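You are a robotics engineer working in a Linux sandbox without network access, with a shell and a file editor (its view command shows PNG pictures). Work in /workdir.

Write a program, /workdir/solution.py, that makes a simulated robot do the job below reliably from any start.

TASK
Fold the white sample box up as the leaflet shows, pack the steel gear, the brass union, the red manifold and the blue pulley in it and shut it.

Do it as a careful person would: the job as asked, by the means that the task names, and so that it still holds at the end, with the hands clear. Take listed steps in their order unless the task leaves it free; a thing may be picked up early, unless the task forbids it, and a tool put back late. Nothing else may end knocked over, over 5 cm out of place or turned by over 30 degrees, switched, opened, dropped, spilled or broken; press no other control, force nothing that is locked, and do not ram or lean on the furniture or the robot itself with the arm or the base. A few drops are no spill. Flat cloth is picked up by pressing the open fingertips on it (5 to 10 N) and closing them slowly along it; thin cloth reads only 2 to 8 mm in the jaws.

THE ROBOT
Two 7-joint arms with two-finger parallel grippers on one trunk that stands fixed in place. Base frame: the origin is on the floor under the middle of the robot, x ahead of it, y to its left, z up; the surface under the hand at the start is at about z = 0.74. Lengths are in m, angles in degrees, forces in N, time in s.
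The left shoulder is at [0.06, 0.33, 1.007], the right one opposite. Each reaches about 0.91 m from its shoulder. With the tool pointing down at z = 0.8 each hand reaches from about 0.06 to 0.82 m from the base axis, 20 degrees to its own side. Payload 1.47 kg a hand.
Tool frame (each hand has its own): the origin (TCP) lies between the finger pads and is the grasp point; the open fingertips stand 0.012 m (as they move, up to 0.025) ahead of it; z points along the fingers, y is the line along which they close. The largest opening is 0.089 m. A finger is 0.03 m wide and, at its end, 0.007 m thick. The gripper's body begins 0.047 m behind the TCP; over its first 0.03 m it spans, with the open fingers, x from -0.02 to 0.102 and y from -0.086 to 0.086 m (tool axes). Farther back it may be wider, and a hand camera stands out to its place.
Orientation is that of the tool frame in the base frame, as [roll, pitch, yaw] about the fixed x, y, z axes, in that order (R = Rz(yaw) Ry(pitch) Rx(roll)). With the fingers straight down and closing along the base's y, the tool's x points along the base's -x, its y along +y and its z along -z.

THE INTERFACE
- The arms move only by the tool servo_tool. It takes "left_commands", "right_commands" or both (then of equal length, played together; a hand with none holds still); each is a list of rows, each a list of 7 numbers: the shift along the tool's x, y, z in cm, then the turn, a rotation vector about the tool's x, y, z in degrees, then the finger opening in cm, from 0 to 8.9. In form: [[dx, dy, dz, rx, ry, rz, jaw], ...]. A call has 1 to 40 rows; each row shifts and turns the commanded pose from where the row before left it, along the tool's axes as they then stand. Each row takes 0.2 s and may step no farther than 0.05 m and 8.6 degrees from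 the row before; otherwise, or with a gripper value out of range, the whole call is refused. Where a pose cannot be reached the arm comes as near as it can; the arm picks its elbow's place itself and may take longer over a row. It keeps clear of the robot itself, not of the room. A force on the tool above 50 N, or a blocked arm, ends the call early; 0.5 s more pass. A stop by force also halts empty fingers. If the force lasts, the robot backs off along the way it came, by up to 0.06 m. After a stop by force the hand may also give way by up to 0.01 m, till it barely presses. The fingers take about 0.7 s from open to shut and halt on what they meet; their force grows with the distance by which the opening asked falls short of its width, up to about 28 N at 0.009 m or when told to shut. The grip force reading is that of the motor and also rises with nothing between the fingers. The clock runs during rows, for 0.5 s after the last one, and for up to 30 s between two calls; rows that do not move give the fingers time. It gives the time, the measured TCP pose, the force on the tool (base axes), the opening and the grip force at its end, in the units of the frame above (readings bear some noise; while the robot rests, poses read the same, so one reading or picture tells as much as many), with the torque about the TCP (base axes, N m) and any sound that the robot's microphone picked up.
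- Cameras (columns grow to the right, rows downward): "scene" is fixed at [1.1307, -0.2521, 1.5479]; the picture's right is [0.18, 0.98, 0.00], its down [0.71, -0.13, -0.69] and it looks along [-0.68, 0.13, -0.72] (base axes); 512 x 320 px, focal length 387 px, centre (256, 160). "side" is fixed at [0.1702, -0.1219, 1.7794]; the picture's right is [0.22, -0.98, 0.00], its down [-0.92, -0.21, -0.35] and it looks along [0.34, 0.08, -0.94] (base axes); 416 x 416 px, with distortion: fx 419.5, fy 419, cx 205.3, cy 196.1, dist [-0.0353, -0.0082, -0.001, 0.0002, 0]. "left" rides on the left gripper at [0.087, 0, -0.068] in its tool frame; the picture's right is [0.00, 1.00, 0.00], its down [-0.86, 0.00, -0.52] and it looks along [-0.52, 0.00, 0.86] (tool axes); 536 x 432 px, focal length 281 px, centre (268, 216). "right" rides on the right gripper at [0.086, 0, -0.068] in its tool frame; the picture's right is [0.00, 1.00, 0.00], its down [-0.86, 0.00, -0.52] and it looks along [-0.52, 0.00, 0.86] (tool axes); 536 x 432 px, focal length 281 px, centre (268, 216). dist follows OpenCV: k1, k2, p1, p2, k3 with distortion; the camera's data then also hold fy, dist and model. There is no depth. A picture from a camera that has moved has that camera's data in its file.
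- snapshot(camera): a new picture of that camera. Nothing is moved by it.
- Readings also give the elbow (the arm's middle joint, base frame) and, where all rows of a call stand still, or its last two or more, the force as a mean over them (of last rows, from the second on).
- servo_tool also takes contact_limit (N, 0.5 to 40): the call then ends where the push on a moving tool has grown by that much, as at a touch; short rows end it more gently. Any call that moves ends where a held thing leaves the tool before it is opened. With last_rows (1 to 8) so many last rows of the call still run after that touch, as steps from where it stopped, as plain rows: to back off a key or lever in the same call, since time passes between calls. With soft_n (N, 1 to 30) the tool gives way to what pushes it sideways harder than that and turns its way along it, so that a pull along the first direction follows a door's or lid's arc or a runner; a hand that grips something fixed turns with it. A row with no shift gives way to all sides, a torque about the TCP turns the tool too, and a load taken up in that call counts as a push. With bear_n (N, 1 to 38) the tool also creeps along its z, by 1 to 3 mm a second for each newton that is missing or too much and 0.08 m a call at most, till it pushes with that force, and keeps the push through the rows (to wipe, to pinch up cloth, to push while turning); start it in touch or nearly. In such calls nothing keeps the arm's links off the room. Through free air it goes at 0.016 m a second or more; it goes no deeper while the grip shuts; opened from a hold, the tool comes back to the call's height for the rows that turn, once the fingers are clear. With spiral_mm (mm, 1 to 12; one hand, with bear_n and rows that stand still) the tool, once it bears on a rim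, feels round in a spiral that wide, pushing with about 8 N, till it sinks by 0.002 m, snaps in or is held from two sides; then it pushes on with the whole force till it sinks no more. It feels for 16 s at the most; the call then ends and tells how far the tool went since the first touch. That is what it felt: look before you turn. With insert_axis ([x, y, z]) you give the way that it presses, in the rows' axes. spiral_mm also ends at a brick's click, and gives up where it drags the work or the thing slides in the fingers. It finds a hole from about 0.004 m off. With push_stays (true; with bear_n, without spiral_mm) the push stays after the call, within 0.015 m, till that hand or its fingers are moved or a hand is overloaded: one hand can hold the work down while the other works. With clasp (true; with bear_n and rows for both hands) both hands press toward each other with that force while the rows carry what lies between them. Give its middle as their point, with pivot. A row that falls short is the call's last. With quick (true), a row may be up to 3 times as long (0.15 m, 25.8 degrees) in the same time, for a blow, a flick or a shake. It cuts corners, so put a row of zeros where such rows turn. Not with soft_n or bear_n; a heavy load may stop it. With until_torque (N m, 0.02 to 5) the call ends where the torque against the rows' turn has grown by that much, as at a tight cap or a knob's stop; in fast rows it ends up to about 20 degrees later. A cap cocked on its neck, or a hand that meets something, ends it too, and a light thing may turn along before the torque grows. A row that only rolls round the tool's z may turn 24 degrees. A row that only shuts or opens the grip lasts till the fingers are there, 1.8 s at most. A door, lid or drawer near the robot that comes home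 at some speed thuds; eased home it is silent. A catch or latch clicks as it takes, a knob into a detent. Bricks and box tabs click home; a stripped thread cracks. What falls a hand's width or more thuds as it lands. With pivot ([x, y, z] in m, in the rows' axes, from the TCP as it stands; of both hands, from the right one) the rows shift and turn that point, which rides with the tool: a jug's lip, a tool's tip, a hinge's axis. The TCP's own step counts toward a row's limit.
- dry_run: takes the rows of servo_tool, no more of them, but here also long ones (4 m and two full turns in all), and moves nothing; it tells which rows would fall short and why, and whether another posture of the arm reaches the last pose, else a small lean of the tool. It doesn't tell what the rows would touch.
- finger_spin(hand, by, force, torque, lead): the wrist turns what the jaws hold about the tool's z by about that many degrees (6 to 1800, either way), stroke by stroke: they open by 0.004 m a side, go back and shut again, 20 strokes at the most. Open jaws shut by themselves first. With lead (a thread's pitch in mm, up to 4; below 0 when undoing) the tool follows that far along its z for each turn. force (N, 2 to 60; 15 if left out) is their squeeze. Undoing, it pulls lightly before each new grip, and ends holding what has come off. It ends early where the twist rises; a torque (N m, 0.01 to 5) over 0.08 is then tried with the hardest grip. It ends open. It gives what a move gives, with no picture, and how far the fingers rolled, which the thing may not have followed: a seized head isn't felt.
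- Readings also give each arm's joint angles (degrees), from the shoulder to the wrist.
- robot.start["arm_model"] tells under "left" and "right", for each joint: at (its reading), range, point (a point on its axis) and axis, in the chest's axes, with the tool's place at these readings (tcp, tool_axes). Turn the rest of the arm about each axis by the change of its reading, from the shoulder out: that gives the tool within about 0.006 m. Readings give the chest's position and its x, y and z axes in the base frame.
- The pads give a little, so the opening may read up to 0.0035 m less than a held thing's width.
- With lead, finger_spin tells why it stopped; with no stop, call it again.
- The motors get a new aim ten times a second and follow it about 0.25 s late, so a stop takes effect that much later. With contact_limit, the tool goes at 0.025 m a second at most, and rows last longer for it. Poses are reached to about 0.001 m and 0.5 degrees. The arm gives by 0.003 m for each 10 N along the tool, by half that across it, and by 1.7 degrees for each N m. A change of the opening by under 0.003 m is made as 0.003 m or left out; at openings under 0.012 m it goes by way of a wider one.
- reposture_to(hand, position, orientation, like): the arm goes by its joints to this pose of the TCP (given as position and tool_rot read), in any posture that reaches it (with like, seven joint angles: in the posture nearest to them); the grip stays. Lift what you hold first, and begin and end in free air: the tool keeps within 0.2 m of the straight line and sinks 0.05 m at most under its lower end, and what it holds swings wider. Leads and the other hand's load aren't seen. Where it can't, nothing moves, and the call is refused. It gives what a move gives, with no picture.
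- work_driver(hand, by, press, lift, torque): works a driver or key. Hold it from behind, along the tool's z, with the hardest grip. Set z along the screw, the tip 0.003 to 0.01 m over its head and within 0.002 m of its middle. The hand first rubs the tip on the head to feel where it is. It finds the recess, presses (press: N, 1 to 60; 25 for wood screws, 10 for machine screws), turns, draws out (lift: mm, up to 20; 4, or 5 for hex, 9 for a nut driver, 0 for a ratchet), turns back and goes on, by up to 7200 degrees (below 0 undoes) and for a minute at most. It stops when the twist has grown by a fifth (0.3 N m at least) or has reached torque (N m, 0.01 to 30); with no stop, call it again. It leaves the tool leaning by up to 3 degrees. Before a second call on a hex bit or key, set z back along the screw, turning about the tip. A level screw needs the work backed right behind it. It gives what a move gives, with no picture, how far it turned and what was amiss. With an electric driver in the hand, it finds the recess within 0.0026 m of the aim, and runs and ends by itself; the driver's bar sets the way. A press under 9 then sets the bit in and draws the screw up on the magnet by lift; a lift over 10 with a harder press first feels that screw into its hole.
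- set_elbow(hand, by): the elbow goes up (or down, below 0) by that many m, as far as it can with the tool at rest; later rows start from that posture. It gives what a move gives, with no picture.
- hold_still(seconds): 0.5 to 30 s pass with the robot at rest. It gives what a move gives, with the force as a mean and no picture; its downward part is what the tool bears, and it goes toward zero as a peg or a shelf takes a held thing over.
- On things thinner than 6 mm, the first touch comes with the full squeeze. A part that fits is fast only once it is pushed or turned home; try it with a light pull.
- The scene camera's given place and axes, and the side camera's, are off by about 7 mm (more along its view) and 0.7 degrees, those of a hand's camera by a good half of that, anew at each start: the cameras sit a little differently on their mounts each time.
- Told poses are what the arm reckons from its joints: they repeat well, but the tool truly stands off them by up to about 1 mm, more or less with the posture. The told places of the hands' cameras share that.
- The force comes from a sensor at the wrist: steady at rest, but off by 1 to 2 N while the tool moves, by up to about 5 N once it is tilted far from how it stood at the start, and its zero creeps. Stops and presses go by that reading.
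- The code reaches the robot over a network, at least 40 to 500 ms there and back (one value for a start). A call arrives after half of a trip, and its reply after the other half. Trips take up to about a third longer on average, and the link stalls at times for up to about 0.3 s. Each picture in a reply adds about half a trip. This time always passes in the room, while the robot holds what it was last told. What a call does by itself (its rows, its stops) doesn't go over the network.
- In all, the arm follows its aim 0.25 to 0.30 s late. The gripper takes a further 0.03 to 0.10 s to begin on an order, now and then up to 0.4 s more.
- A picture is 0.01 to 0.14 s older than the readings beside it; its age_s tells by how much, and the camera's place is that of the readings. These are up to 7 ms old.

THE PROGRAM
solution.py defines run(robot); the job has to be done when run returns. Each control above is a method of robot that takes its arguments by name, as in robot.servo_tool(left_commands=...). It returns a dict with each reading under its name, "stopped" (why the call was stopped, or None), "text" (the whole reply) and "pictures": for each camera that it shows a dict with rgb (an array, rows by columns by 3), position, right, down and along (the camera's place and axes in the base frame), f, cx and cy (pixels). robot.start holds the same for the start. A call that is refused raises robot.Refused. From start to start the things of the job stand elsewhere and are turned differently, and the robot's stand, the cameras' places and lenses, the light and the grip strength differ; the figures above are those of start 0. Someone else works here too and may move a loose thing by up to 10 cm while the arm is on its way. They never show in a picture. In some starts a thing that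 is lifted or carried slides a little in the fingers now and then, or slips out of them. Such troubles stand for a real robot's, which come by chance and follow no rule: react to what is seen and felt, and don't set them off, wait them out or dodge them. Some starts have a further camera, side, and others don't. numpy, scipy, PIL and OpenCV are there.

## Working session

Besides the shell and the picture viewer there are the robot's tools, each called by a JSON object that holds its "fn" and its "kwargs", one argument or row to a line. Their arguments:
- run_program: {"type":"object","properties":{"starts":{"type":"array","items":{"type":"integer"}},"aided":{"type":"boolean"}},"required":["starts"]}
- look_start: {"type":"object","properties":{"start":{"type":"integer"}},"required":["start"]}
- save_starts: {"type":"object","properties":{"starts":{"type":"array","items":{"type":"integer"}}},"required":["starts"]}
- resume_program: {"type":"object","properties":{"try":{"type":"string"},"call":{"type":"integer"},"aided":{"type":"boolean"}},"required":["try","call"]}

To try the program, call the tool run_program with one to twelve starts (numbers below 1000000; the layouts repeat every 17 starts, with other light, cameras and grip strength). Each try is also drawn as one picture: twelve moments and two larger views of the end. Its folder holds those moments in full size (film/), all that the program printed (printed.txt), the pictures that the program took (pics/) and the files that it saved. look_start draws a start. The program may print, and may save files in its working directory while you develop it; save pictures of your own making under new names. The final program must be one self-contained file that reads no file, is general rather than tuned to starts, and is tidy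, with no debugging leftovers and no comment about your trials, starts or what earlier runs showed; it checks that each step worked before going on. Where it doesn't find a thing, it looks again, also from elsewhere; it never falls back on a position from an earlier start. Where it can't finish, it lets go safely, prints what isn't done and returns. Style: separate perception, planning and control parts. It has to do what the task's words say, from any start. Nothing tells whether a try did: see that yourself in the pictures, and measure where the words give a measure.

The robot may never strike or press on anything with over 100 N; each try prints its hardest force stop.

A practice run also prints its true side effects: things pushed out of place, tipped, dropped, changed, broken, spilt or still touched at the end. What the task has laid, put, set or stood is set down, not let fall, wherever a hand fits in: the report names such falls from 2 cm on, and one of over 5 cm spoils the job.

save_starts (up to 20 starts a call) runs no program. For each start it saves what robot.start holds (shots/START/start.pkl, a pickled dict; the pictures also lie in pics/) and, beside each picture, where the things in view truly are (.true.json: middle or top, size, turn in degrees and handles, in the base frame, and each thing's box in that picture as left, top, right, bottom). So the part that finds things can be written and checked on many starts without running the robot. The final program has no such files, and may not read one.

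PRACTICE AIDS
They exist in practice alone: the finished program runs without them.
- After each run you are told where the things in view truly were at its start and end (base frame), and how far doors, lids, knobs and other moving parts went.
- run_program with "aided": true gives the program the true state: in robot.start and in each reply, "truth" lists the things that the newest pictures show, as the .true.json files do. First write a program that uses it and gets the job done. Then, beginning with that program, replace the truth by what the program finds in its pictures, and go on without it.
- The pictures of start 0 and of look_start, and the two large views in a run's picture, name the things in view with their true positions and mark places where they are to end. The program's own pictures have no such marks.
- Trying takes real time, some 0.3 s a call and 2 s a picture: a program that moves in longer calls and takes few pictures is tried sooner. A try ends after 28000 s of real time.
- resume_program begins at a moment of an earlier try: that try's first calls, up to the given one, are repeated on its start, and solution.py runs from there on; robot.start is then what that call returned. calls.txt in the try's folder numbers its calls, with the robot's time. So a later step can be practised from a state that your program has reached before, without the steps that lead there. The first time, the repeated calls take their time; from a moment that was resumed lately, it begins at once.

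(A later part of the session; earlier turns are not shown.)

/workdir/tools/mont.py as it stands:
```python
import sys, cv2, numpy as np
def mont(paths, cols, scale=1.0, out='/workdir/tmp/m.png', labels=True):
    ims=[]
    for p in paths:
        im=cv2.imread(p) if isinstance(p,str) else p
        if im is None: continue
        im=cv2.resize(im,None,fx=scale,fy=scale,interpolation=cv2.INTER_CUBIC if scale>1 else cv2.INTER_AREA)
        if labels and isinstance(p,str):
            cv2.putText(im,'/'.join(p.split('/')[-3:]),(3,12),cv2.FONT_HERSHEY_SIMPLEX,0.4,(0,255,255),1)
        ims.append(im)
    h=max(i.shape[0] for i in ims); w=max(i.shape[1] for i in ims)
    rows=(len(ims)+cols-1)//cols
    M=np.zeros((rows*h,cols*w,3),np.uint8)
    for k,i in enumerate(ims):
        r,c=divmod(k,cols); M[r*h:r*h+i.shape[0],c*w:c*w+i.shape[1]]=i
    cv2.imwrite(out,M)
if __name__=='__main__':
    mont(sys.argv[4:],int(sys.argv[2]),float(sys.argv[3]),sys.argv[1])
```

```bash
cd /workdir && cat > tools/hinges.py <<'EOF'
import json,glob,pickle,numpy as np
acc={}
for s in range(17):
    T={}
    for f in glob.glob(f'shots/{s}/pics/*.true.json'):
        for t in json.load(open(f))['things']: T[t['name']]=t
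    b=T['white sample box']; c=np.array(b['centre'])
    # refine yaw from the far parts
    a=np.radians(b['yaw'])
    R=np.array([[np.cos(a),-np.sin(a),0],[np.sin(a),np.cos(a),0],[0,0,1]])
    for n,t in T.items():
        if 'pivot' in t:
            acc.setdefault(n,[]).append(np.r_[R.T@(np.array(t['centre'])-c),R.T@(np.array(t['pivot'])-c),R.T@np.array(t['axis']),t['shut_open'], R.T@(np.array(t['handles'][0])-c) if 'handles' in t else [0,0,0]])
np.set_printoptions(precision=4,suppress=True,linewidth=200)
for n,v in acc.items():
    m=np.mean(v,0); print(n[17:].ljust(18),len(v),'c',m[:2],'piv',m[3:5],'ax',m[6:9].round(1),m[9:11],'h',m[11:13])
EOF
python3 tools/hinges.py
```

```text
back wall          17 c [-0.0001  0.1221] piv [-0.0001  0.0967] ax [1. 0. 0.] [90.  0.] h [0. 0.]
right side         15 c [0.1171 0.0001] piv [0.0915 0.0001] ax [ 0. -1.  0.] [90.  0.] h [0. 0.]
left side          17 c [-0.1173 -0.0002] piv [-0.0916 -0.0001] ax [-0.  1.  0.] [90.  0.] h [0. 0.]
front wall         16 c [ 0.0001 -0.1222] piv [ 0.     -0.0965] ax [-1. -0.  0.] [90.  0.] h [0. 0.]
right back ear     14 c [0.117  0.1218] piv [0.1178 0.0933] ax [1. 0. 0.] [90.  0.] h [0.1127 0.1438]
left back ear      17 c [-0.1169  0.1217] piv [-0.1179  0.0932] ax [1. 0. 0.] [90.  0.] h [-0.1069  0.1436]
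wall top           12 c [ 0.0003 -0.1511] piv [ 0.0003 -0.1476] ax [-1. -0.  0.] [90.  0.] h [0. 0.]
right front ear    12 c [ 0.1171 -0.1224] piv [ 0.1178 -0.0929] ax [-1. -0.  0.] [90.  0.] h [ 0.1129 -0.1449]
left front ear     15 c [-0.1168 -0.1226] piv [-0.1175 -0.0933] ax [-1. -0.  0.] [90.  0.] h [-0.1067 -0.1453]
inner wall         11 c [ 0.0004 -0.1795] piv [ 0.0002 -0.1543] ax [-1. -0.  0.] [90.  0.] h [ 0.0004 -0.1966]
left lid wing      7 c [-0.1072  0.2425] piv [-0.0871  0.2392] ax [0. 1. 0.] [90.  0.] h [-0.122   0.2545]
lid                7 c [-0.0001  0.2392] piv [0.     0.1474] ax [ 1. -0.  0.] [90.  0.] h [0. 0.]
right lid wing     6 c [0.1072 0.2425] piv [0.0869 0.2391] ax [-0. -1.  0.] [90.  0.] h [0.122  0.2543]
lid flap           2 c [0.0005 0.3517] piv [0.0003 0.3304] ax [ 1. -0.  0.] [90.  0.] h [0.0005 0.3655]
```

{"fn": "look_start", "kwargs": {
  "start": 2
}}

```text
time: 0.0
left_position: [0.4586, 0.063, 1.0068]
left_tool_rot: [-180.0, 0.0, -180.0]
left_ft_force: [0.0, 0.0, 0.0]
left_wrist_torque: [0.0, 0.0, 0.0]
left_width: 0.0889
left_finger_force: 0.1
left_joint angles: [27.2, 0.6, 6.7, 109.6, -0.1, 69.7, -146.1]
left_elbow: [0.1061, 0.2991, 1.299]
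right_position: [0.3907, -0.2474, 1.0675]
right_tool_rot: [180.0, 0.0, -180.0]
right_ft_force: [0.0, 0.0, 0.0]
right_wrist_torque: [0.0, 0.0, 0.0]
right_width: 0.0889
right_finger_force: 0.0
right_joint angles: [43.4, -29.6, -22.4, 125.7, -11.0, 82.2, -154.9]
right_elbow: [-0.001, -0.4151, 1.286]
chest position: [-0.0001, -0.0, 1.007]
chest axes: [[1.0, 0.0, 0.0], [0.0, 1.0, 0.0], [0.0, 0.0, 1.0]]
pictures: runs/002_start2/pics/000_scene.png, runs/002_start2/pics/000_right.png, runs/002_start2/pics/000_left.png, runs/002_start2/pics/000_side.png
```

```bash
cd /workdir && cat > lib0.py <<'EOF'
import numpy as np, cv2, pickle
from scipy.spatial.transform import Rotation as Rot, Slerp

def rot_of(r): return Rot.from_euler('xyz', r, degrees=True).as_matrix()
def rv(axis, deg):
    a=np.array(axis,float); return Rot.from_rotvec(a/np.linalg.norm(a)*np.radians(deg)).as_matrix()
DOWN=rot_of([180,0,180])
class Bot:
    def __init__(s,robot):
        s.r=robot; s.last=robot.start
        s.jaw={h:min(0.089,s.last[h+'_width']) for h in('left','right')}
    def pose(s,h): return np.array(s.last[h+'_position']),rot_of(s.last[h+'_tool_rot'])
    def rows(s,h,p,R,jaw,n):
        p0,R0=s.pose(h)
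        dr=Rot.from_matrix(R0.T@R).as_rotvec()
        out=[];Rc=R0
        for i in range(n):
            d=Rc.T@(np.array(p)-p0)/n
            out.append([*(d*100),*np.degrees(dr/n),jaw*100])
            Rc=Rc@Rot.from_rotvec(dr/n).as_matrix()
        return [[float(x) for x in r] for r in out]
    def go(s,step=0.03,turn=7,**kw):
        goals={h:kw.pop(h) for h in('left','right') if h in kw}
        n=1
        for h,g in goals.items():
            p0,R0=s.pose(h)
            n=max(n,int(np.ceil(np.linalg.norm(g[0]-p0)/step)),int(np.ceil(np.degrees(Rot.from_matrix(R0.T@g[1]).magnitude())/turn)))
        a={}
        for h,g in goals.items():
            if len(g)>2: s.jaw[h]=g[2]
            a[h+'_commands']=s.rows(h,g[0],g[1],s.jaw[h],n)
        s.last=s.r.servo_tool(**a,**kw)
        return s.last
EOF
cat lib0.py > solution.py; cat >> solution.py <<'EOF'
def run(robot):
    b=Bot(robot)
    print(robot.start.get('truth'))
    R=rv([0,1,0],-25)@DOWN
    r=b.go(left=(np.array([0.66,0.0,0.98]),R))
    print(r['text']); print({k:v for k,v in r.items() if k not in('text','pictures')}); print(r['pictures'].keys())
    r=robot.snapshot(camera='left'); print(r['text']); print(r.keys())
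    for y in (0.09,-0.09):
      for z,x in ((0.98,0.73),(0.90,0.70)):
        r=b.go(left=(np.array([x,y,z]),R)); 
        robot.snapshot(camera='left')
    r=b.go(left=(np.array([0.5,0.1,1.05]),rv([0,1,0],31)@DOWN))
    robot.snapshot(camera='left')
    print(r['text'])
EOF
```

```text
(no output)
```

{"fn": "run_program", "kwargs": {
  "starts": [0],
  "aided": true
}}

```text
start 0: the program ran to its end; ended at 15 s after 12 calls; force stops 0; side effects: none; picture: runs/003_start0/film.png
truly, at the start (base frame, m): white sample box middle [0.447, 0.0, 0.741], turned -10.0 degrees; steel gear middle [0.616, -0.354, 0.748], turned -10.0 degrees; white sample box inside top [0.447, 0.002, 0.743], turned -10.0 degrees; brass union middle [0.467, -0.336, 0.751], turned -12.0 degrees; red manifold middle [0.684, -0.426, 0.749], turned 4.0 degrees; blue pulley middle [0.608, -0.245, 0.749], turned -15.0 degrees; white sample box back wall middle [0.467, 0.121, 0.741], turned to -0.0 degrees (shut 90.0, open 0.0); white sample box right side middle [0.562, -0.02, 0.741], turned to 0.0 degrees (shut 90.0, open 0.0); white sample box left side middle [0.331, 0.02, 0.741], turned to 0.0 degrees (shut 90.0, open 0.0); white sample box front wall middle [0.426, -0.12, 0.741], turned to -0.0 degrees (shut 90.0, open 0.0); white sample box right back ear middle [0.583, 0.1, 0.741], turned to 0.0 degrees (shut 90.0, open 0.0); white sample box left back ear middle [0.352, 0.14, 0.741], turned to 0.0 degrees (shut 90.0, open 0.0); white sample box wall top middle [0.421, -0.149, 0.741], turned to -0.0 degrees (shut 90.0, open 0.0); white sample box right front ear middle [0.541, -0.14, 0.741], turned to -0.0 degrees (shut 90.0, open 0.0); white sample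 box left front ear middle [0.311, -0.1, 0.741], turned to -0.0 degrees (shut 90.0, open 0.0); white sample box inner wall middle [0.416, -0.177, 0.741], turned to -0.0 degrees (shut 90.0, open 0.0)
truly, at the end (base frame, m): white sample box middle [0.447, 0.0, 0.741], turned -10.0 degrees; steel gear middle [0.616, -0.354, 0.748], turned -10.0 degrees; white sample box inside top [0.447, 0.002, 0.743], turned -10.0 degrees; brass union middle [0.467, -0.336, 0.751], turned -12.0 degrees; red manifold middle [0.684, -0.426, 0.749], turned 4.0 degrees; blue pulley middle [0.608, -0.245, 0.749], turned -15.0 degrees; white sample box back wall middle [0.467, 0.121, 0.741], turned to -0.0 degrees (shut 90.0, open 0.0); white sample box right back ear middle [0.583, 0.1, 0.741], turned to 0.0 degrees (shut 90.0, open 0.0); white sample box right side middle [0.562, -0.02, 0.741], turned to 0.0 degrees (shut 90.0, open 0.0); white sample box lid middle [0.487, 0.236, 0.741], turned to 0.0 degrees (shut 90.0, open 0.0); white sample box right lid wing middle [0.594, 0.221, 0.741], turned to 0.0 degrees (shut 90.0, open 0.0); white sample box left back ear middle [0.352, 0.14, 0.741], turned to 0.0 degrees (shut 90.0, open 0.0); white sample box left side middle [0.331, 0.02, 0.741], turned to 0.0 degrees (shut 90.0, open 0.0); white sample box left lid wing middle [0.382, 0.258, 0.741], turned to 0.0 degrees (shut 90.0, open 0.0); white sample box front wall middle [0.426, -0.12, 0.741], turned to -0.0 degrees (shut 90.0, open 0.0); white sample box right front ear middle [0.541, -0.14, 0.741], turned to -0.0 degrees (shut 90.0, open 0.0)
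truly, parts that move: white sample box back wall turns from 90 (shut) to 0 (open) degrees: -0 at the start, -0 to -0 on the way, -0 at the end; white sample box right side turns from 90 (shut) to 0 (open) degrees: 0 at the start, 0 to 0 on the way, 0 at the end; white sample box left side turns from 90 (shut) to 0 (open) degrees: 0 at the start, 0 to 0 on the way, 0 at the end; white sample box front wall turns from 90 (shut) to 0 (open) degrees: -0 at the start, -0 to -0 on the way, -0 at the end; white sample box right back ear turns from 90 (shut) to 0 (open) degrees: 0 at the start, 0 to 0 on the way, 0 at the end; white sample box left back ear turns from 90 (shut) to 0 (open) degrees: 0 at the start, 0 to 0 on the way, 0 at the end; white sample box wall top turns from 90 (shut) to 0 (open) degrees: -0 at the start, -0 to -0 on the way, -0 at the end; white sample box right front ear turns from 90 (shut) to 0 (open) degrees: -0 at the start, -0 to -0 on the way, -0 at the end
t back ear', 'centre': [0.583, 0.1, 0.741], 'handles': [[0.582, 0.123, 0.741]], 'moves': 'turns', 'axis': [0.99, -0.17, 0.0], 'pivot': [0.579, 0.072, 0.741], 'now': 0.0, 'shut_open': [90.0, 0.0]}, {'name': 'white sample box right front ear', 'centre': [0.541, -0.14, 0.741], 'handles': [[0.533, -0.162, 0.741]], 'moves': 'turns', 'axis': [-0.99, 0.17, 0.0], 'pivot': [0.547, -0.111, 0.741], 'now': -0.0, 'shut_open': [90.0, 0.0]}, {'name': 'white sample box back wall', 'centre': [0.467, 0.121, 0.741], 'moves': 'turns', 'axis': [0.99, -0.17, 0.0], 'pivot': [0.463, 0.096, 0.741], 'now': -0.0, 'shut_open': [90.0, 0.0]}, {'name': 'white sample box right lid wing', 'centre': [0.594, 0.221, 0.741], 'handles': [[0.61, 0.23, 0.741]], 'moves': 'turns', 'axis': [-0.17, -0.99, 0.0], 'pivot': [0.573, 0.221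, 0.741], 'now': 0.0, 'shut_open': [90.0, 0.0]}, {'name': 'white sample box front wall', 'centre': [0.426, -0.12, 0.741], 'moves': 'turns', 'axis': [-0.99, 0.17, 0.0], 'pivot': [0.43, -0.095, 0.741], 'now': -0.0, 'shut_open': [90.0, 0.0]}, {'name': 'white sample box wall top', 'centre': [0.421, -0.149, 0.741], 'moves': 'turns', 'axis': [-0.99, 0.17, 0.0], 'pivot': [0.422, -0.145, 0.741], 'now': -0.0, 'shut_open': [90.0, 0.0]}, {'name': 'white sample box lid', 'centre': [0.487, 0.236, 0.741], 'moves': 'turns', 'axis': [0.99, -0.17, 0.0], 'pivot': [0.472, 0.146, 0.741], 'now': 0.0, 'shut_open': [90.0, 0.0]}, {'name': 'white sample box inner wall', 'centre': [0.416, -0.177, 0.741], 'handles': [[0.413, -0.193, 0.741]], 'moves': 'turns', 'axis': [-0.99, 0.17, 0.0], 'pivot': [0.42, -0.152, 0.741], 'now': -0.0, 'shut_open': [90.0, 0.0]}]}
dict_keys([])
taken
dict_keys(['stopped', 'text', 'taken', 'truth', 'pictures'])
time: 14.5
left_position: [0.5009, 0.0996, 1.051]
left_tool_rot: [179.9, -31.2, 179.8]
left_ft_force: [0.3, 0.4, 0.0]
left_wrist_torque: [-0.06, 0.03, 0.05]
left_width: 0.0887
left_finger_force: 0.1
left_joint angles: [11.0, 34.0, 17.9, 57.6, 4.7, 117.5, -150.6]
left_elbow: [0.2578, 0.2751, 1.2219]
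right_position: [0.4127, -0.4805, 1.0796]
right_tool_rot: [179.9, 0.0, 180.0]
right_ft_force: [0.2, 0.1, -0.1]
right_wrist_torque: [-0.03, 0.04, 0.0]
right_width: 0.0887
right_finger_force: 0.0
right_joint angles: [-74.8, -26.1, 40.6, 116.5, 16.8, 84.2, 141.1]
right_elbow: [0.0691, -0.2308, 1.288]
left joints allow a turn about the tool's z of: [30.0, -350.0]
chest position: [-0.0002, 0.0002, 1.007]
chest axes: [[1.0, 0.0, -0.0001], [0.0, 1.0, 0.0], [0.0001, 0.0, 1.0]]
```

```bash
cd /workdir && ls -R runs/003_start0 | head -60; cat runs/003_start0/calls.txt | cut -c1-200; python3 - <<'EOF'
import cv2,glob,sys
sys.path.insert(0,'tools')
from mont import mont
ps=sorted(glob.glob('runs/003_start0/pics/*left.png'))
print(ps)
mont([cv2.rotate(cv2.imread(p),cv2.ROTATE_180) for p in ps[1:]],3,1.15,'tmp/m.png')
EOF
```

```text
runs/003_start0:
calls.txt
film
film.png
pics
printed.txt
solution.py

runs/003_start0/film:
00_0s.png
01_0s.png
02_7s.png
03_7s.png
04_7s.png
05_7s.png
06_14s.png
07_14s.png
08_14s.png
09_14s.png
10_15s.png
11_15s.png

runs/003_start0/pics:
000_left.json
000_left.png
000_right.json
000_right.png
000_scene.json
000_scene.png
000_side.json
000_side.png
002_left.json
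002_left.png
004_left.json
004_left.png
007_left.json
007_left.png
009_left.json
009_left.png
011_left.json
011_left.png
014_left.json
014_left.png
1 2.1 s servo_tool
2 2.3 s snapshot
3 4.7 s servo_tool
4 4.8 s snapshot
5 7.1 s servo_tool
6 7.2 s snapshot
7 9.5 s servo_tool
8 9.7 s snapshot
9 11.2 s servo_tool
10 11.4 s snapshot
11 14.5 s servo_tool
12 14.6 s snapshot
['runs/003_start0/pics/000_left.png', 'runs/003_start0/pics/002_left.png', 'runs/003_start0/pics/004_left.png', 'runs/003_start0/pics/007_left.png', 'runs/003_start0/pics/009_left.png', 'runs/003_start0/pics/011_left.png', 'runs/003_start0/pics/014_left.png']
```

View /workdir/tmp/m.png

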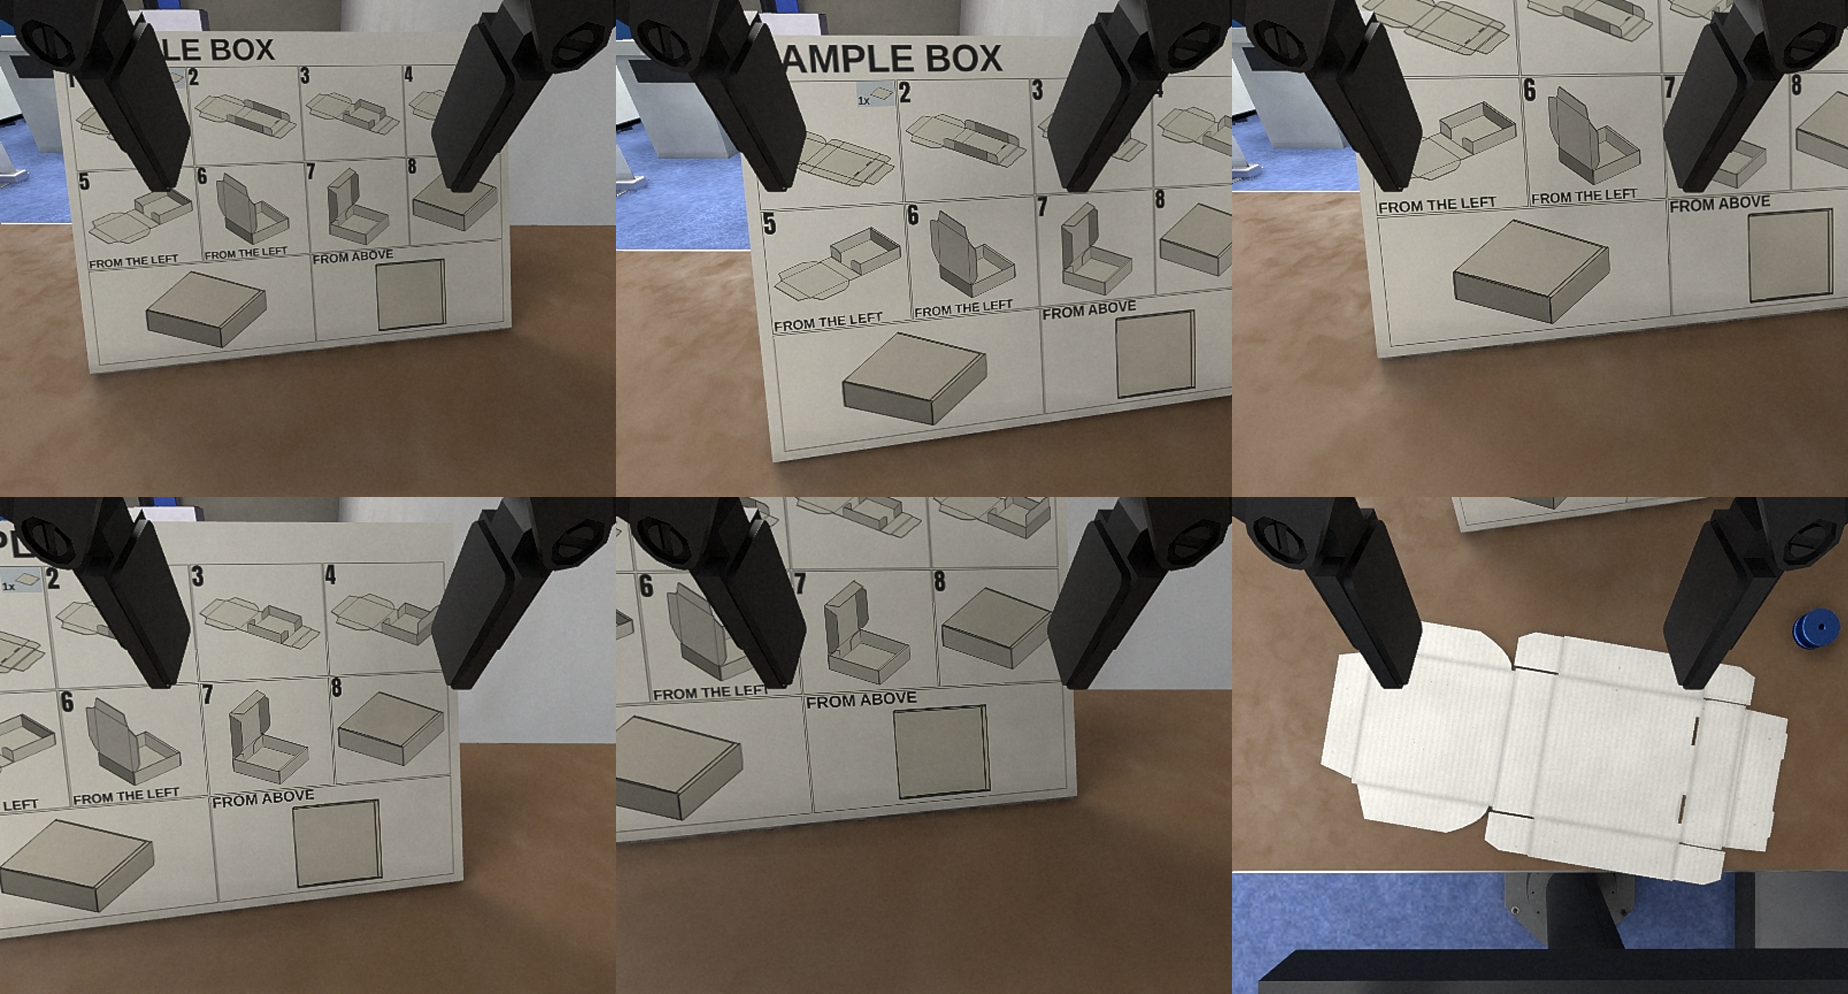

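```bash
cd /workdir && python3 - <<'EOF'
import cv2,glob,sys
sys.path.insert(0,'tools')
from mont import mont
R=lambda n:cv2.rotate(cv2.imread(f'runs/003_start0/pics/{n}_left.png'),cv2.ROTATE_180)
a=R('004');b=R('007');c=R('009');d=R('011')
crops=[a[70:190,240:380],c[60:180,160:300],c[60:180,270:410],b[60:180,130:270],b[60:180,240:380],d[55:175,150:290],d[55:175,265:405],d[165:285,200:340]]
mont(crops,4,3.3,'tmp/m.png')
EOF
```

```text
(no output)
```

View /workdir/tmp/m.png

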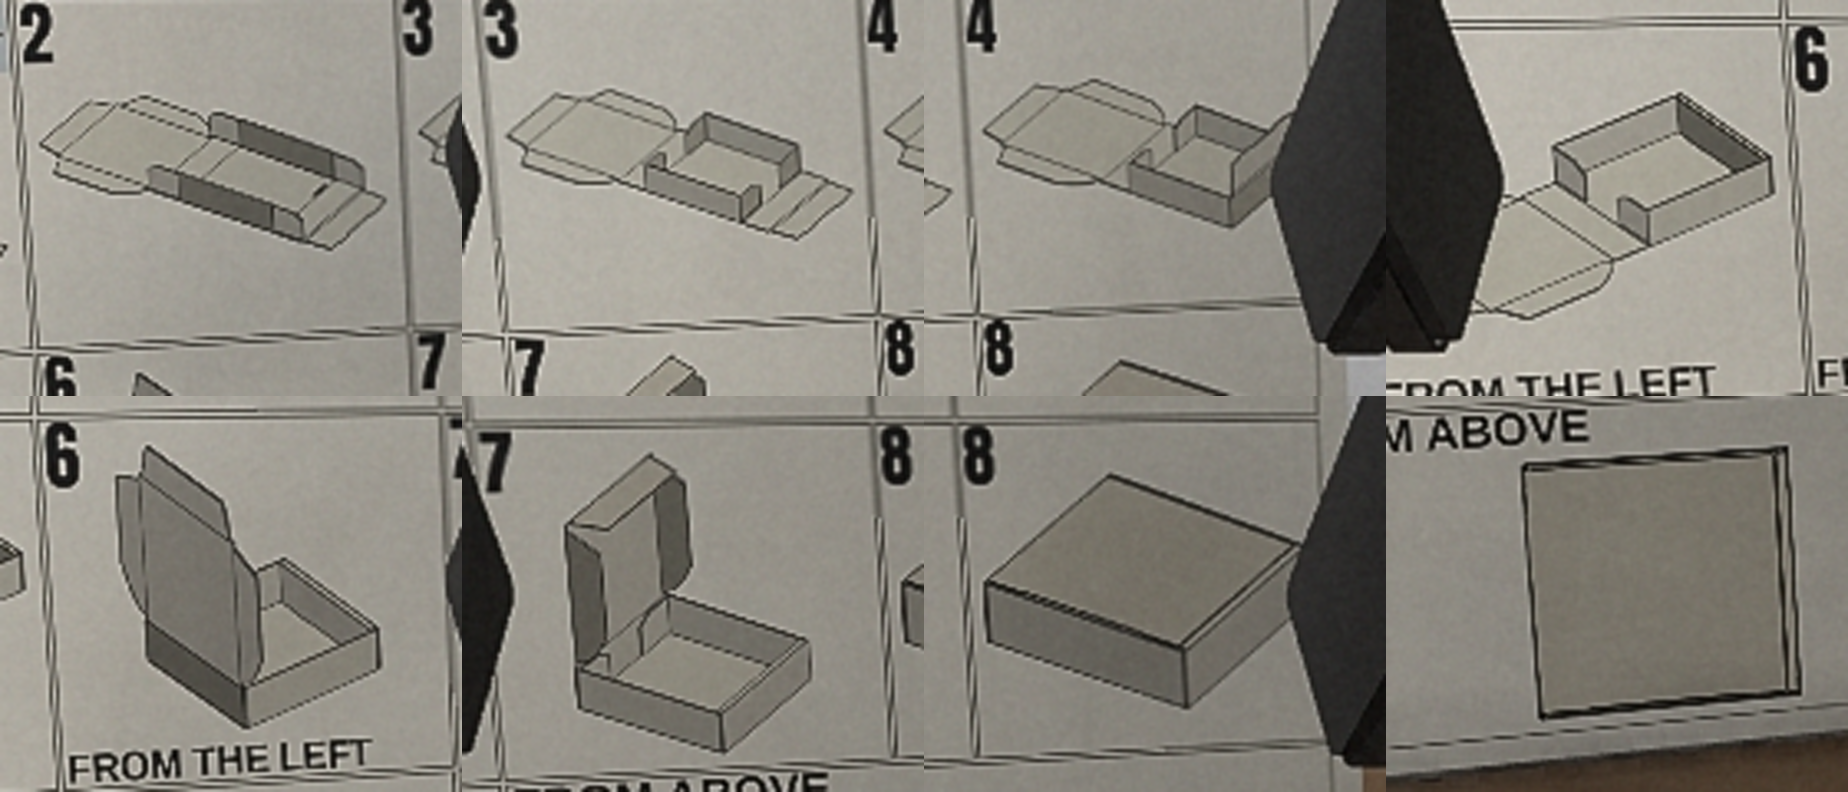

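```bash
cd /workdir && python3 - <<'EOF'
import cv2,json,numpy as np
im=cv2.imread('runs/003_start0/pics/014_left.png'); c=json.load(open('runs/003_start0/pics/014_left.json'))
a=np.radians(-9.8); C=np.array([0.447,0.0,0.743])
ex=np.array([np.cos(a),np.sin(a),0]); ey=np.array([-np.sin(a),np.cos(a),0])
s=3000
Y,X=np.meshgrid(np.arange(-0.22,0.39,1/s),np.arange(-0.16,0.16,1/s))
P=C+X[...,None]*ex+Y[...,None]*ey-np.array(c['position'])
z=P@c['along']; u=c['cx']+c['f']*(P@c['right'])/z; v=c['cy']+c['f']*(P@c['down'])/z
o=cv2.remap(im,(u-0.5).astype('f4'),(v-0.5).astype('f4'),cv2.INTER_CUBIC)
for y in np.arange(-0.2,0.39,0.05):
    k=int((y+0.22)*s); cv2.line(o,(k,0),(k,20),(0,255,0),1); cv2.putText(o,'%.2f'%y,(k,30),0,0.5,(0,255,0))
for x in np.arange(-0.15,0.16,0.05):
    k=int((x+0.16)*s); cv2.line(o,(0,k),(20,k),(0,255,0),1); cv2.putText(o,'%.2f'%x,(0,k),0,0.5,(0,255,0))
cv2.imwrite('tmp/m.png',o)
EOF
```

```text
(no output)
```

View /workdir/tmp/m.png

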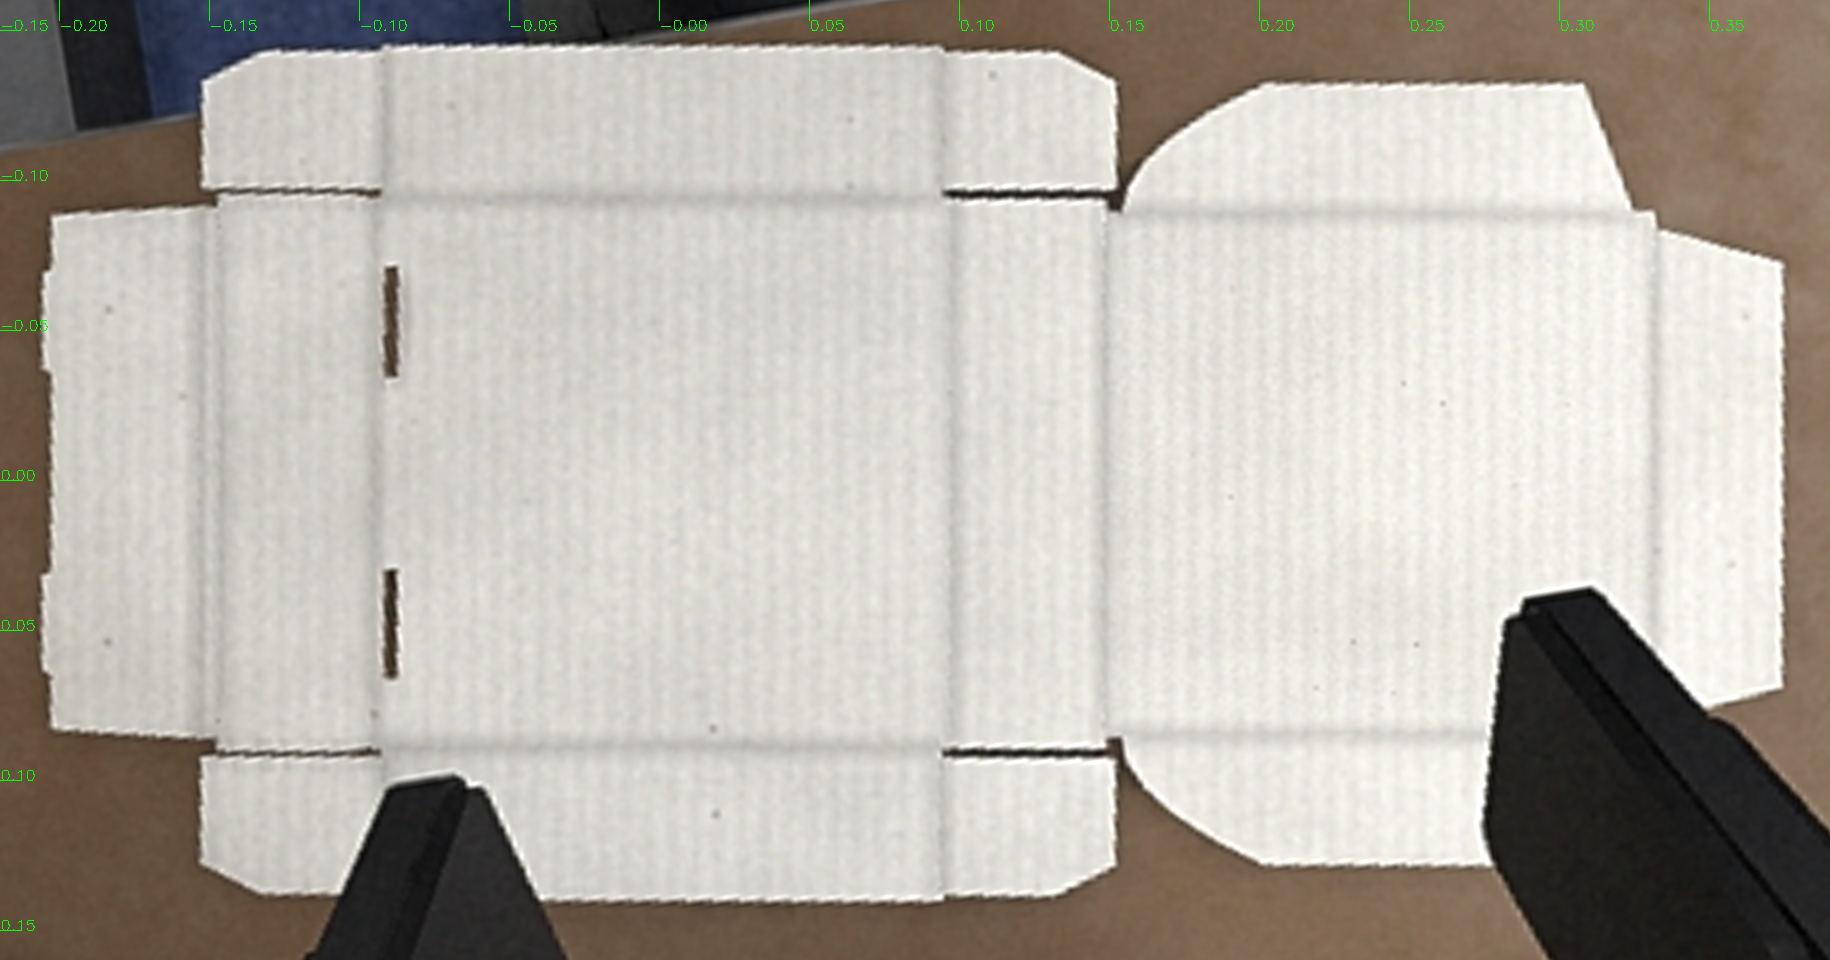

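```bash
cd /workdir && cat > lib0.py <<'EOF'
import numpy as np, cv2, pickle
from scipy.spatial.transform import Rotation as Rot, Slerp
np.set_printoptions(precision=4,suppress=True,linewidth=200)
HANDS=('left','right')
def rot_of(r): return Rot.from_euler('xyz', r, degrees=True).as_matrix()
def rpy_of(R): return [float(x) for x in Rot.from_matrix(R).as_euler('xyz', degrees=True)]
def rv(axis, deg):
    a=np.array(axis,float); return Rot.from_rotvec(a/np.linalg.norm(a)*np.radians(deg)).as_matrix()
X,Y,Z=np.eye(3)
def down(heading): return rv(Z,heading)@rv(X,180)
def tipz(w): return 0.0591+0.055*np.sqrt(1-((w/2-0.009)/0.055)**2)+0.061-0.15
class Bot:
    def __init__(s,robot):
        s.r=robot; s.last=robot.start
        s.jaw={h:min(0.089,s.last[h+'_width']) for h in HANDS}
    def pose(s,h): return np.array(s.last[h+'_position']),rot_of(s.last[h+'_tool_rot'])
    def rows(s,h,p,R,jaw,n):
        p0,R0=s.pose(h)
        dr=Rot.from_matrix(R0.T@R).as_rotvec()
        out=[];Rc=R0
        for i in range(n):
            d=Rc.T@(np.array(p)-p0)/n
            out.append([*(d*100),*np.degrees(dr/n),jaw*100])
            Rc=Rc@Rot.from_rotvec(dr/n).as_matrix()
        return [[float(x) for x in r] for r in out]
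    def go(s,step=0.03,turn=7,**kw):
        goals={h:kw.pop(h) for h in HANDS if h in kw}
        n=1
        for h,g in goals.items():
            p0,R0=s.pose(h)
            n=max(n,int(np.ceil(np.linalg.norm(g[0]-p0)/step)),int(np.ceil(np.degrees(Rot.from_matrix(R0.T@g[1]).magnitude())/turn)))
        a={}
        for h,g in goals.items():
            if len(g)>2: s.jaw[h]=g[2]
            a[h+'_commands']=s.rows(h,g[0],g[1],s.jaw[h],n)
        s.last=s.r.servo_tool(**a,**kw)
        return s.last
    def rep(s,h,p,R,like=None):
        kw={} if like is None else dict(like=like)
        s.last=s.r.reposture_to(hand=h,position=[float(x) for x in p],orientation=rpy_of(R),**kw); return s.last
    def raw(s,h,rows,**kw):
        s.last=s.r.servo_tool(**{h+'_commands':[[float(x) for x in r] for r in rows]},**kw); return s.last
    def grip(s,h,w):
        s.jaw[h]=w; return s.raw(h,[[0,0,0,0,0,0,w*100]])
    def show(s,tag,hs=HANDS):
        r=s.last
        print(tag,'t',r['time'],*[f"| {h[0]} p{r[h+'_position']} r{r[h+'_tool_rot']} F{r[h+'_ft_force']} w{r[h+'_width']}" for h in hs],'STOP '+r['stopped'] if r['stopped'] else '')
EOF
cat lib0.py > solution.py; cat >> solution.py <<'EOF'
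def run(robot):
    b=Bot(robot)
    r=b.rep('right',[0.5,-0.25,0.93],down(0),like=[0,0,0,100,0,90,0]); print(r['text'])
    r=b.rep('left',[0.5,0.1,0.95],rv(X,-59)@down(90),like=[0,0,0,100,0,90,-120]); print(r['text'])
    r=b.go(left=(np.array([0.5,0.0,0.93]),rv(X,-59)@down(90))); print(r['text'])
    robot.snapshot(camera='left')
    r=b.go(right=(np.array([0.5,-0.25,0.93]),down(-90))); print(r['text'])
    robot.snapshot(camera='left')
    b.grip('right',0); b.show('shut')
    robot.snapshot(camera='left')
    b.go(right=(np.array([0.5,-0.17,0.91]),down(-90)))
    robot.snapshot(camera='left')
    b.go(right=(np.array([0.5,-0.17,0.91]),down(0)))
    robot.snapshot(camera='left')
    r=b.go(right=(np.array([0.5,-0.25,0.80]),down(0))); b.show('above')
    r=b.go(right=(np.array([0.5,-0.25,0.755]),down(0)),contact_limit=3); print(r['text'])
    for k in range(3):
        b.raw('right',[[0,0,0,0,0,0,0]]*2); b.show('still',['right'])
    for k in range(4):
        b.raw('right',[[0,0,0.1,0,0,0,0]]+[[0,0,0,0,0,0,0]]*2); b.show('down 1mm',['right'])
    for k in range(3):
        b.raw('right',[[0,0,0,0,0,0,0]]*2); b.show('still',['right'])
    b.last=robot.hold_still(seconds=1); b.show('hold',['right'])
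    for k in range(6):
        b.raw('right',[[0,0,-0.1,0,0,0,0]]+[[0,0,0,0,0,0,0]]*2); b.show('up 1mm',['right'])
    print([t['name'] for t in b.last['truth']])
    print(robot.dry_run(right_commands=[[0,0,-10,0,0,0,0],[0,-30,0,0,0,0,0]]))
EOF
```

```text
(no output)
```

{"fn": "run_program", "kwargs": {
  "starts": [0],
  "aided": true
}}

```text
start 0: the program ran to its end; ended at 46 s after 32 calls; force stops 0; side effects: none; picture: runs/004_start0/film.png
truly, at the start (base frame, m): white sample box middle [0.447, 0.0, 0.741], turned -10.0 degrees; steel gear middle [0.616, -0.354, 0.748], turned -10.0 degrees; white sample box inside top [0.447, 0.002, 0.743], turned -10.0 degrees; brass union middle [0.467, -0.336, 0.751], turned -12.0 degrees; red manifold middle [0.684, -0.426, 0.749], turned 4.0 degrees; blue pulley middle [0.608, -0.245, 0.749], turned -15.0 degrees; white sample box back wall middle [0.467, 0.121, 0.741], turned to -0.0 degrees (shut 90.0, open 0.0); white sample box right side middle [0.562, -0.02, 0.741], turned to 0.0 degrees (shut 90.0, open 0.0); white sample box left side middle [0.331, 0.02, 0.741], turned to 0.0 degrees (shut 90.0, open 0.0); white sample box front wall middle [0.426, -0.12, 0.741], turned to -0.0 degrees (shut 90.0, open 0.0); white sample box right back ear middle [0.583, 0.1, 0.741], turned to 0.0 degrees (shut 90.0, open 0.0); white sample box left back ear middle [0.352, 0.14, 0.741], turned to 0.0 degrees (shut 90.0, open 0.0); white sample box wall top middle [0.421, -0.149, 0.741], turned to -0.0 degrees (shut 90.0, open 0.0); white sample box right front ear middle [0.541, -0.14, 0.741], turned to -0.0 degrees (shut 90.0, open 0.0); white sample box left front ear middle [0.311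, -0.1, 0.741], turned to -0.0 degrees (shut 90.0, open 0.0); white sample box inner wall middle [0.416, -0.177, 0.741], turned to -0.0 degrees (shut 90.0, open 0.0)
truly, at the end (base frame, m): white sample box middle [0.447, 0.0, 0.741], turned -10.0 degrees; steel gear middle [0.616, -0.354, 0.748], turned -10.0 degrees; white sample box inside top [0.447, 0.002, 0.743], turned -10.0 degrees; brass union middle [0.467, -0.336, 0.751], turned -12.0 degrees; red manifold middle [0.684, -0.426, 0.749], turned 4.0 degrees; blue pulley middle [0.608, -0.245, 0.749], turned -15.0 degrees; white sample box inner wall middle [0.416, -0.177, 0.741], turned to -0.0 degrees (shut 90.0, open 0.0); white sample box right front ear middle [0.541, -0.14, 0.741], turned to -0.0 degrees (shut 90.0, open 0.0); white sample box wall top middle [0.421, -0.149, 0.741], turned to -0.0 degrees (shut 90.0, open 0.0); white sample box front wall middle [0.426, -0.12, 0.741], turned to -0.0 degrees (shut 90.0, open 0.0); white sample box right side middle [0.562, -0.02, 0.741], turned to 0.0 degrees (shut 90.0, open 0.0); white sample box back wall middle [0.467, 0.121, 0.741], turned to -0.0 degrees (shut 90.0, open 0.0); white sample box right back ear middle [0.583, 0.1, 0.741], turned to 0.0 degrees (shut 90.0, open 0.0); white sample box left front ear middle [0.311, -0.1, 0.741], turned to -0.0 degrees (shut 90.0, open 0.0); white sample box left side middle [0.331, 0.02, 0.741], turned to 0.0 degrees (shut 90.0, open 0.0); white sample box left back ear middle [0.352, 0.14, 0.741], turned to 0.0 degrees (shut 90.0, open 0.0)
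truly, parts that move: white sample box back wall turns from 90 (shut) to 0 (open) degrees: -0 at the start, -0 to -0 on the way, -0 at the end; white sample box right side turns from 90 (shut) to 0 (open) degrees: 0 at the start, 0 to 0 on the way, 0 at the end; white sample box left side turns from 90 (shut) to 0 (open) degrees: 0 at the start, 0 to 0 on the way, 0 at the end; white sample box front wall turns from 90 (shut) to 0 (open) degrees: -0 at the start, -0 to -0 on the way, -0 at the end; white sample box right back ear turns from 90 (shut) to 0 (open) degrees: 0 at the start, 0 to 0 on the way, 0 at the end; white sample box left back ear turns from 90 (shut) to 0 (open) degrees: 0 at the start, 0 to 0 on the way, 0 at the end; white sample box wall top turns from 90 (shut) to 0 (open) degrees: -0 at the start, -0 to -0 on the way, -0 at the end; white sample box right front ear turns from 90 (shut) to 0 (open) degrees: -0 at the start, -0 to -0 on the way, -0 at the end
6, 0.751], 'size': [0.052, 0.025, 0.022], 'yaw': -12.0, 'tilt': 0, 'foot_top_z': [0.74, 0.762]}, {'name': 'red manifold', 'centre': [0.684, -0.426, 0.749], 'size': [0.06, 0.03, 0.018], 'yaw': 4.0, 'tilt': 0, 'foot_top_z': [0.74, 0.758]}, {'name': 'blue pulley', 'centre': [0.608, -0.245, 0.749], 'size': [0.046, 0.044, 0.018], 'yaw': -15.0, 'tilt': 0, 'foot_top_z': [0.74, 0.758]}, {'name': 'white sample box inner wall', 'centre': [0.416, -0.177, 0.741], 'handles': [[0.413, -0.193, 0.741]], 'moves': 'turns', 'axis': [-0.99, 0.17, 0.0], 'pivot': [0.42, -0.152, 0.741], 'now': -0.0, 'shut_open': [90.0, 0.0]}, {'name': 'white sample box right front ear', 'centre': [0.541, -0.14, 0.741], 'handles': [[0.533, -0.162, 0.741]], 'moves': 'turns', 'axis': [-0.99, 0.17, 0.0], 'pivot': [0.547, -0.111, 0.741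], 'now': -0.0, 'shut_open': [90.0, 0.0]}, {'name': 'white sample box wall top', 'centre': [0.421, -0.149, 0.741], 'moves': 'turns', 'axis': [-0.99, 0.17, 0.0], 'pivot': [0.422, -0.145, 0.741], 'now': -0.0, 'shut_open': [90.0, 0.0]}, {'name': 'white sample box front wall', 'centre': [0.426, -0.12, 0.741], 'moves': 'turns', 'axis': [-0.99, 0.17, 0.0], 'pivot': [0.43, -0.095, 0.741], 'now': -0.0, 'shut_open': [90.0, 0.0]}, {'name': 'white sample box right side', 'centre': [0.562, -0.02, 0.741], 'moves': 'turns', 'axis': [-0.17, -0.99, 0.0], 'pivot': [0.537, -0.015, 0.741], 'now': 0.0, 'shut_open': [90.0, 0.0]}, {'name': 'white sample box back wall', 'centre': [0.467, 0.121, 0.741], 'moves': 'turns', 'axis': [0.99, -0.17, 0.0], 'pivot': [0.463, 0.096, 0.741], 'now': -0.0, 'shut_open': [90.0, 0.0]}, {'name': 'white sample box right back ear', 'centre': [0.583, 0.1, 0.741], 'handles': [[0.582, 0.123, 0.741]], 'moves': 'turns', 'axis': [0.99, -0.17, 0.0], 'pivot': [0.579, 0.072, 0.741], 'now': 0.0, 'shut_open': [90.0, 0.0]}, {'name': 'white sample box left front ear', 'centre': [0.311, -0.1, 0.741], 'handles': [[0.317, -0.124, 0.741]], 'moves': 'turns', 'axis': [-0.99, 0.17, 0.0], 'pivot': [0.315, -0.071, 0.741], 'now': -0.0, 'shut_open': [90.0, 0.0]}, {'name': 'white sample box left side', 'centre': [0.331, 0.02, 0.741], 'moves': 'turns', 'axis': [0.17, 0.99, 0.0], 'pivot': [0.357, 0.016, 0.741], 'now': 0.0, 'shut_open': [90.0, 0.0]}, {'name': 'white sample box left back ear', 'centre': [0.352, 0.14, 0.741], 'handles': [[0.366, 0.16, 0.741]], 'moves': 'turns', 'axis': [0.99, -0.17, 0.0], 'pivot': [0.347, 0.112, 0.741], 'now': 0.0, 'shut_open': [90.0, 0.0]}], 'pictures': {}}
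```

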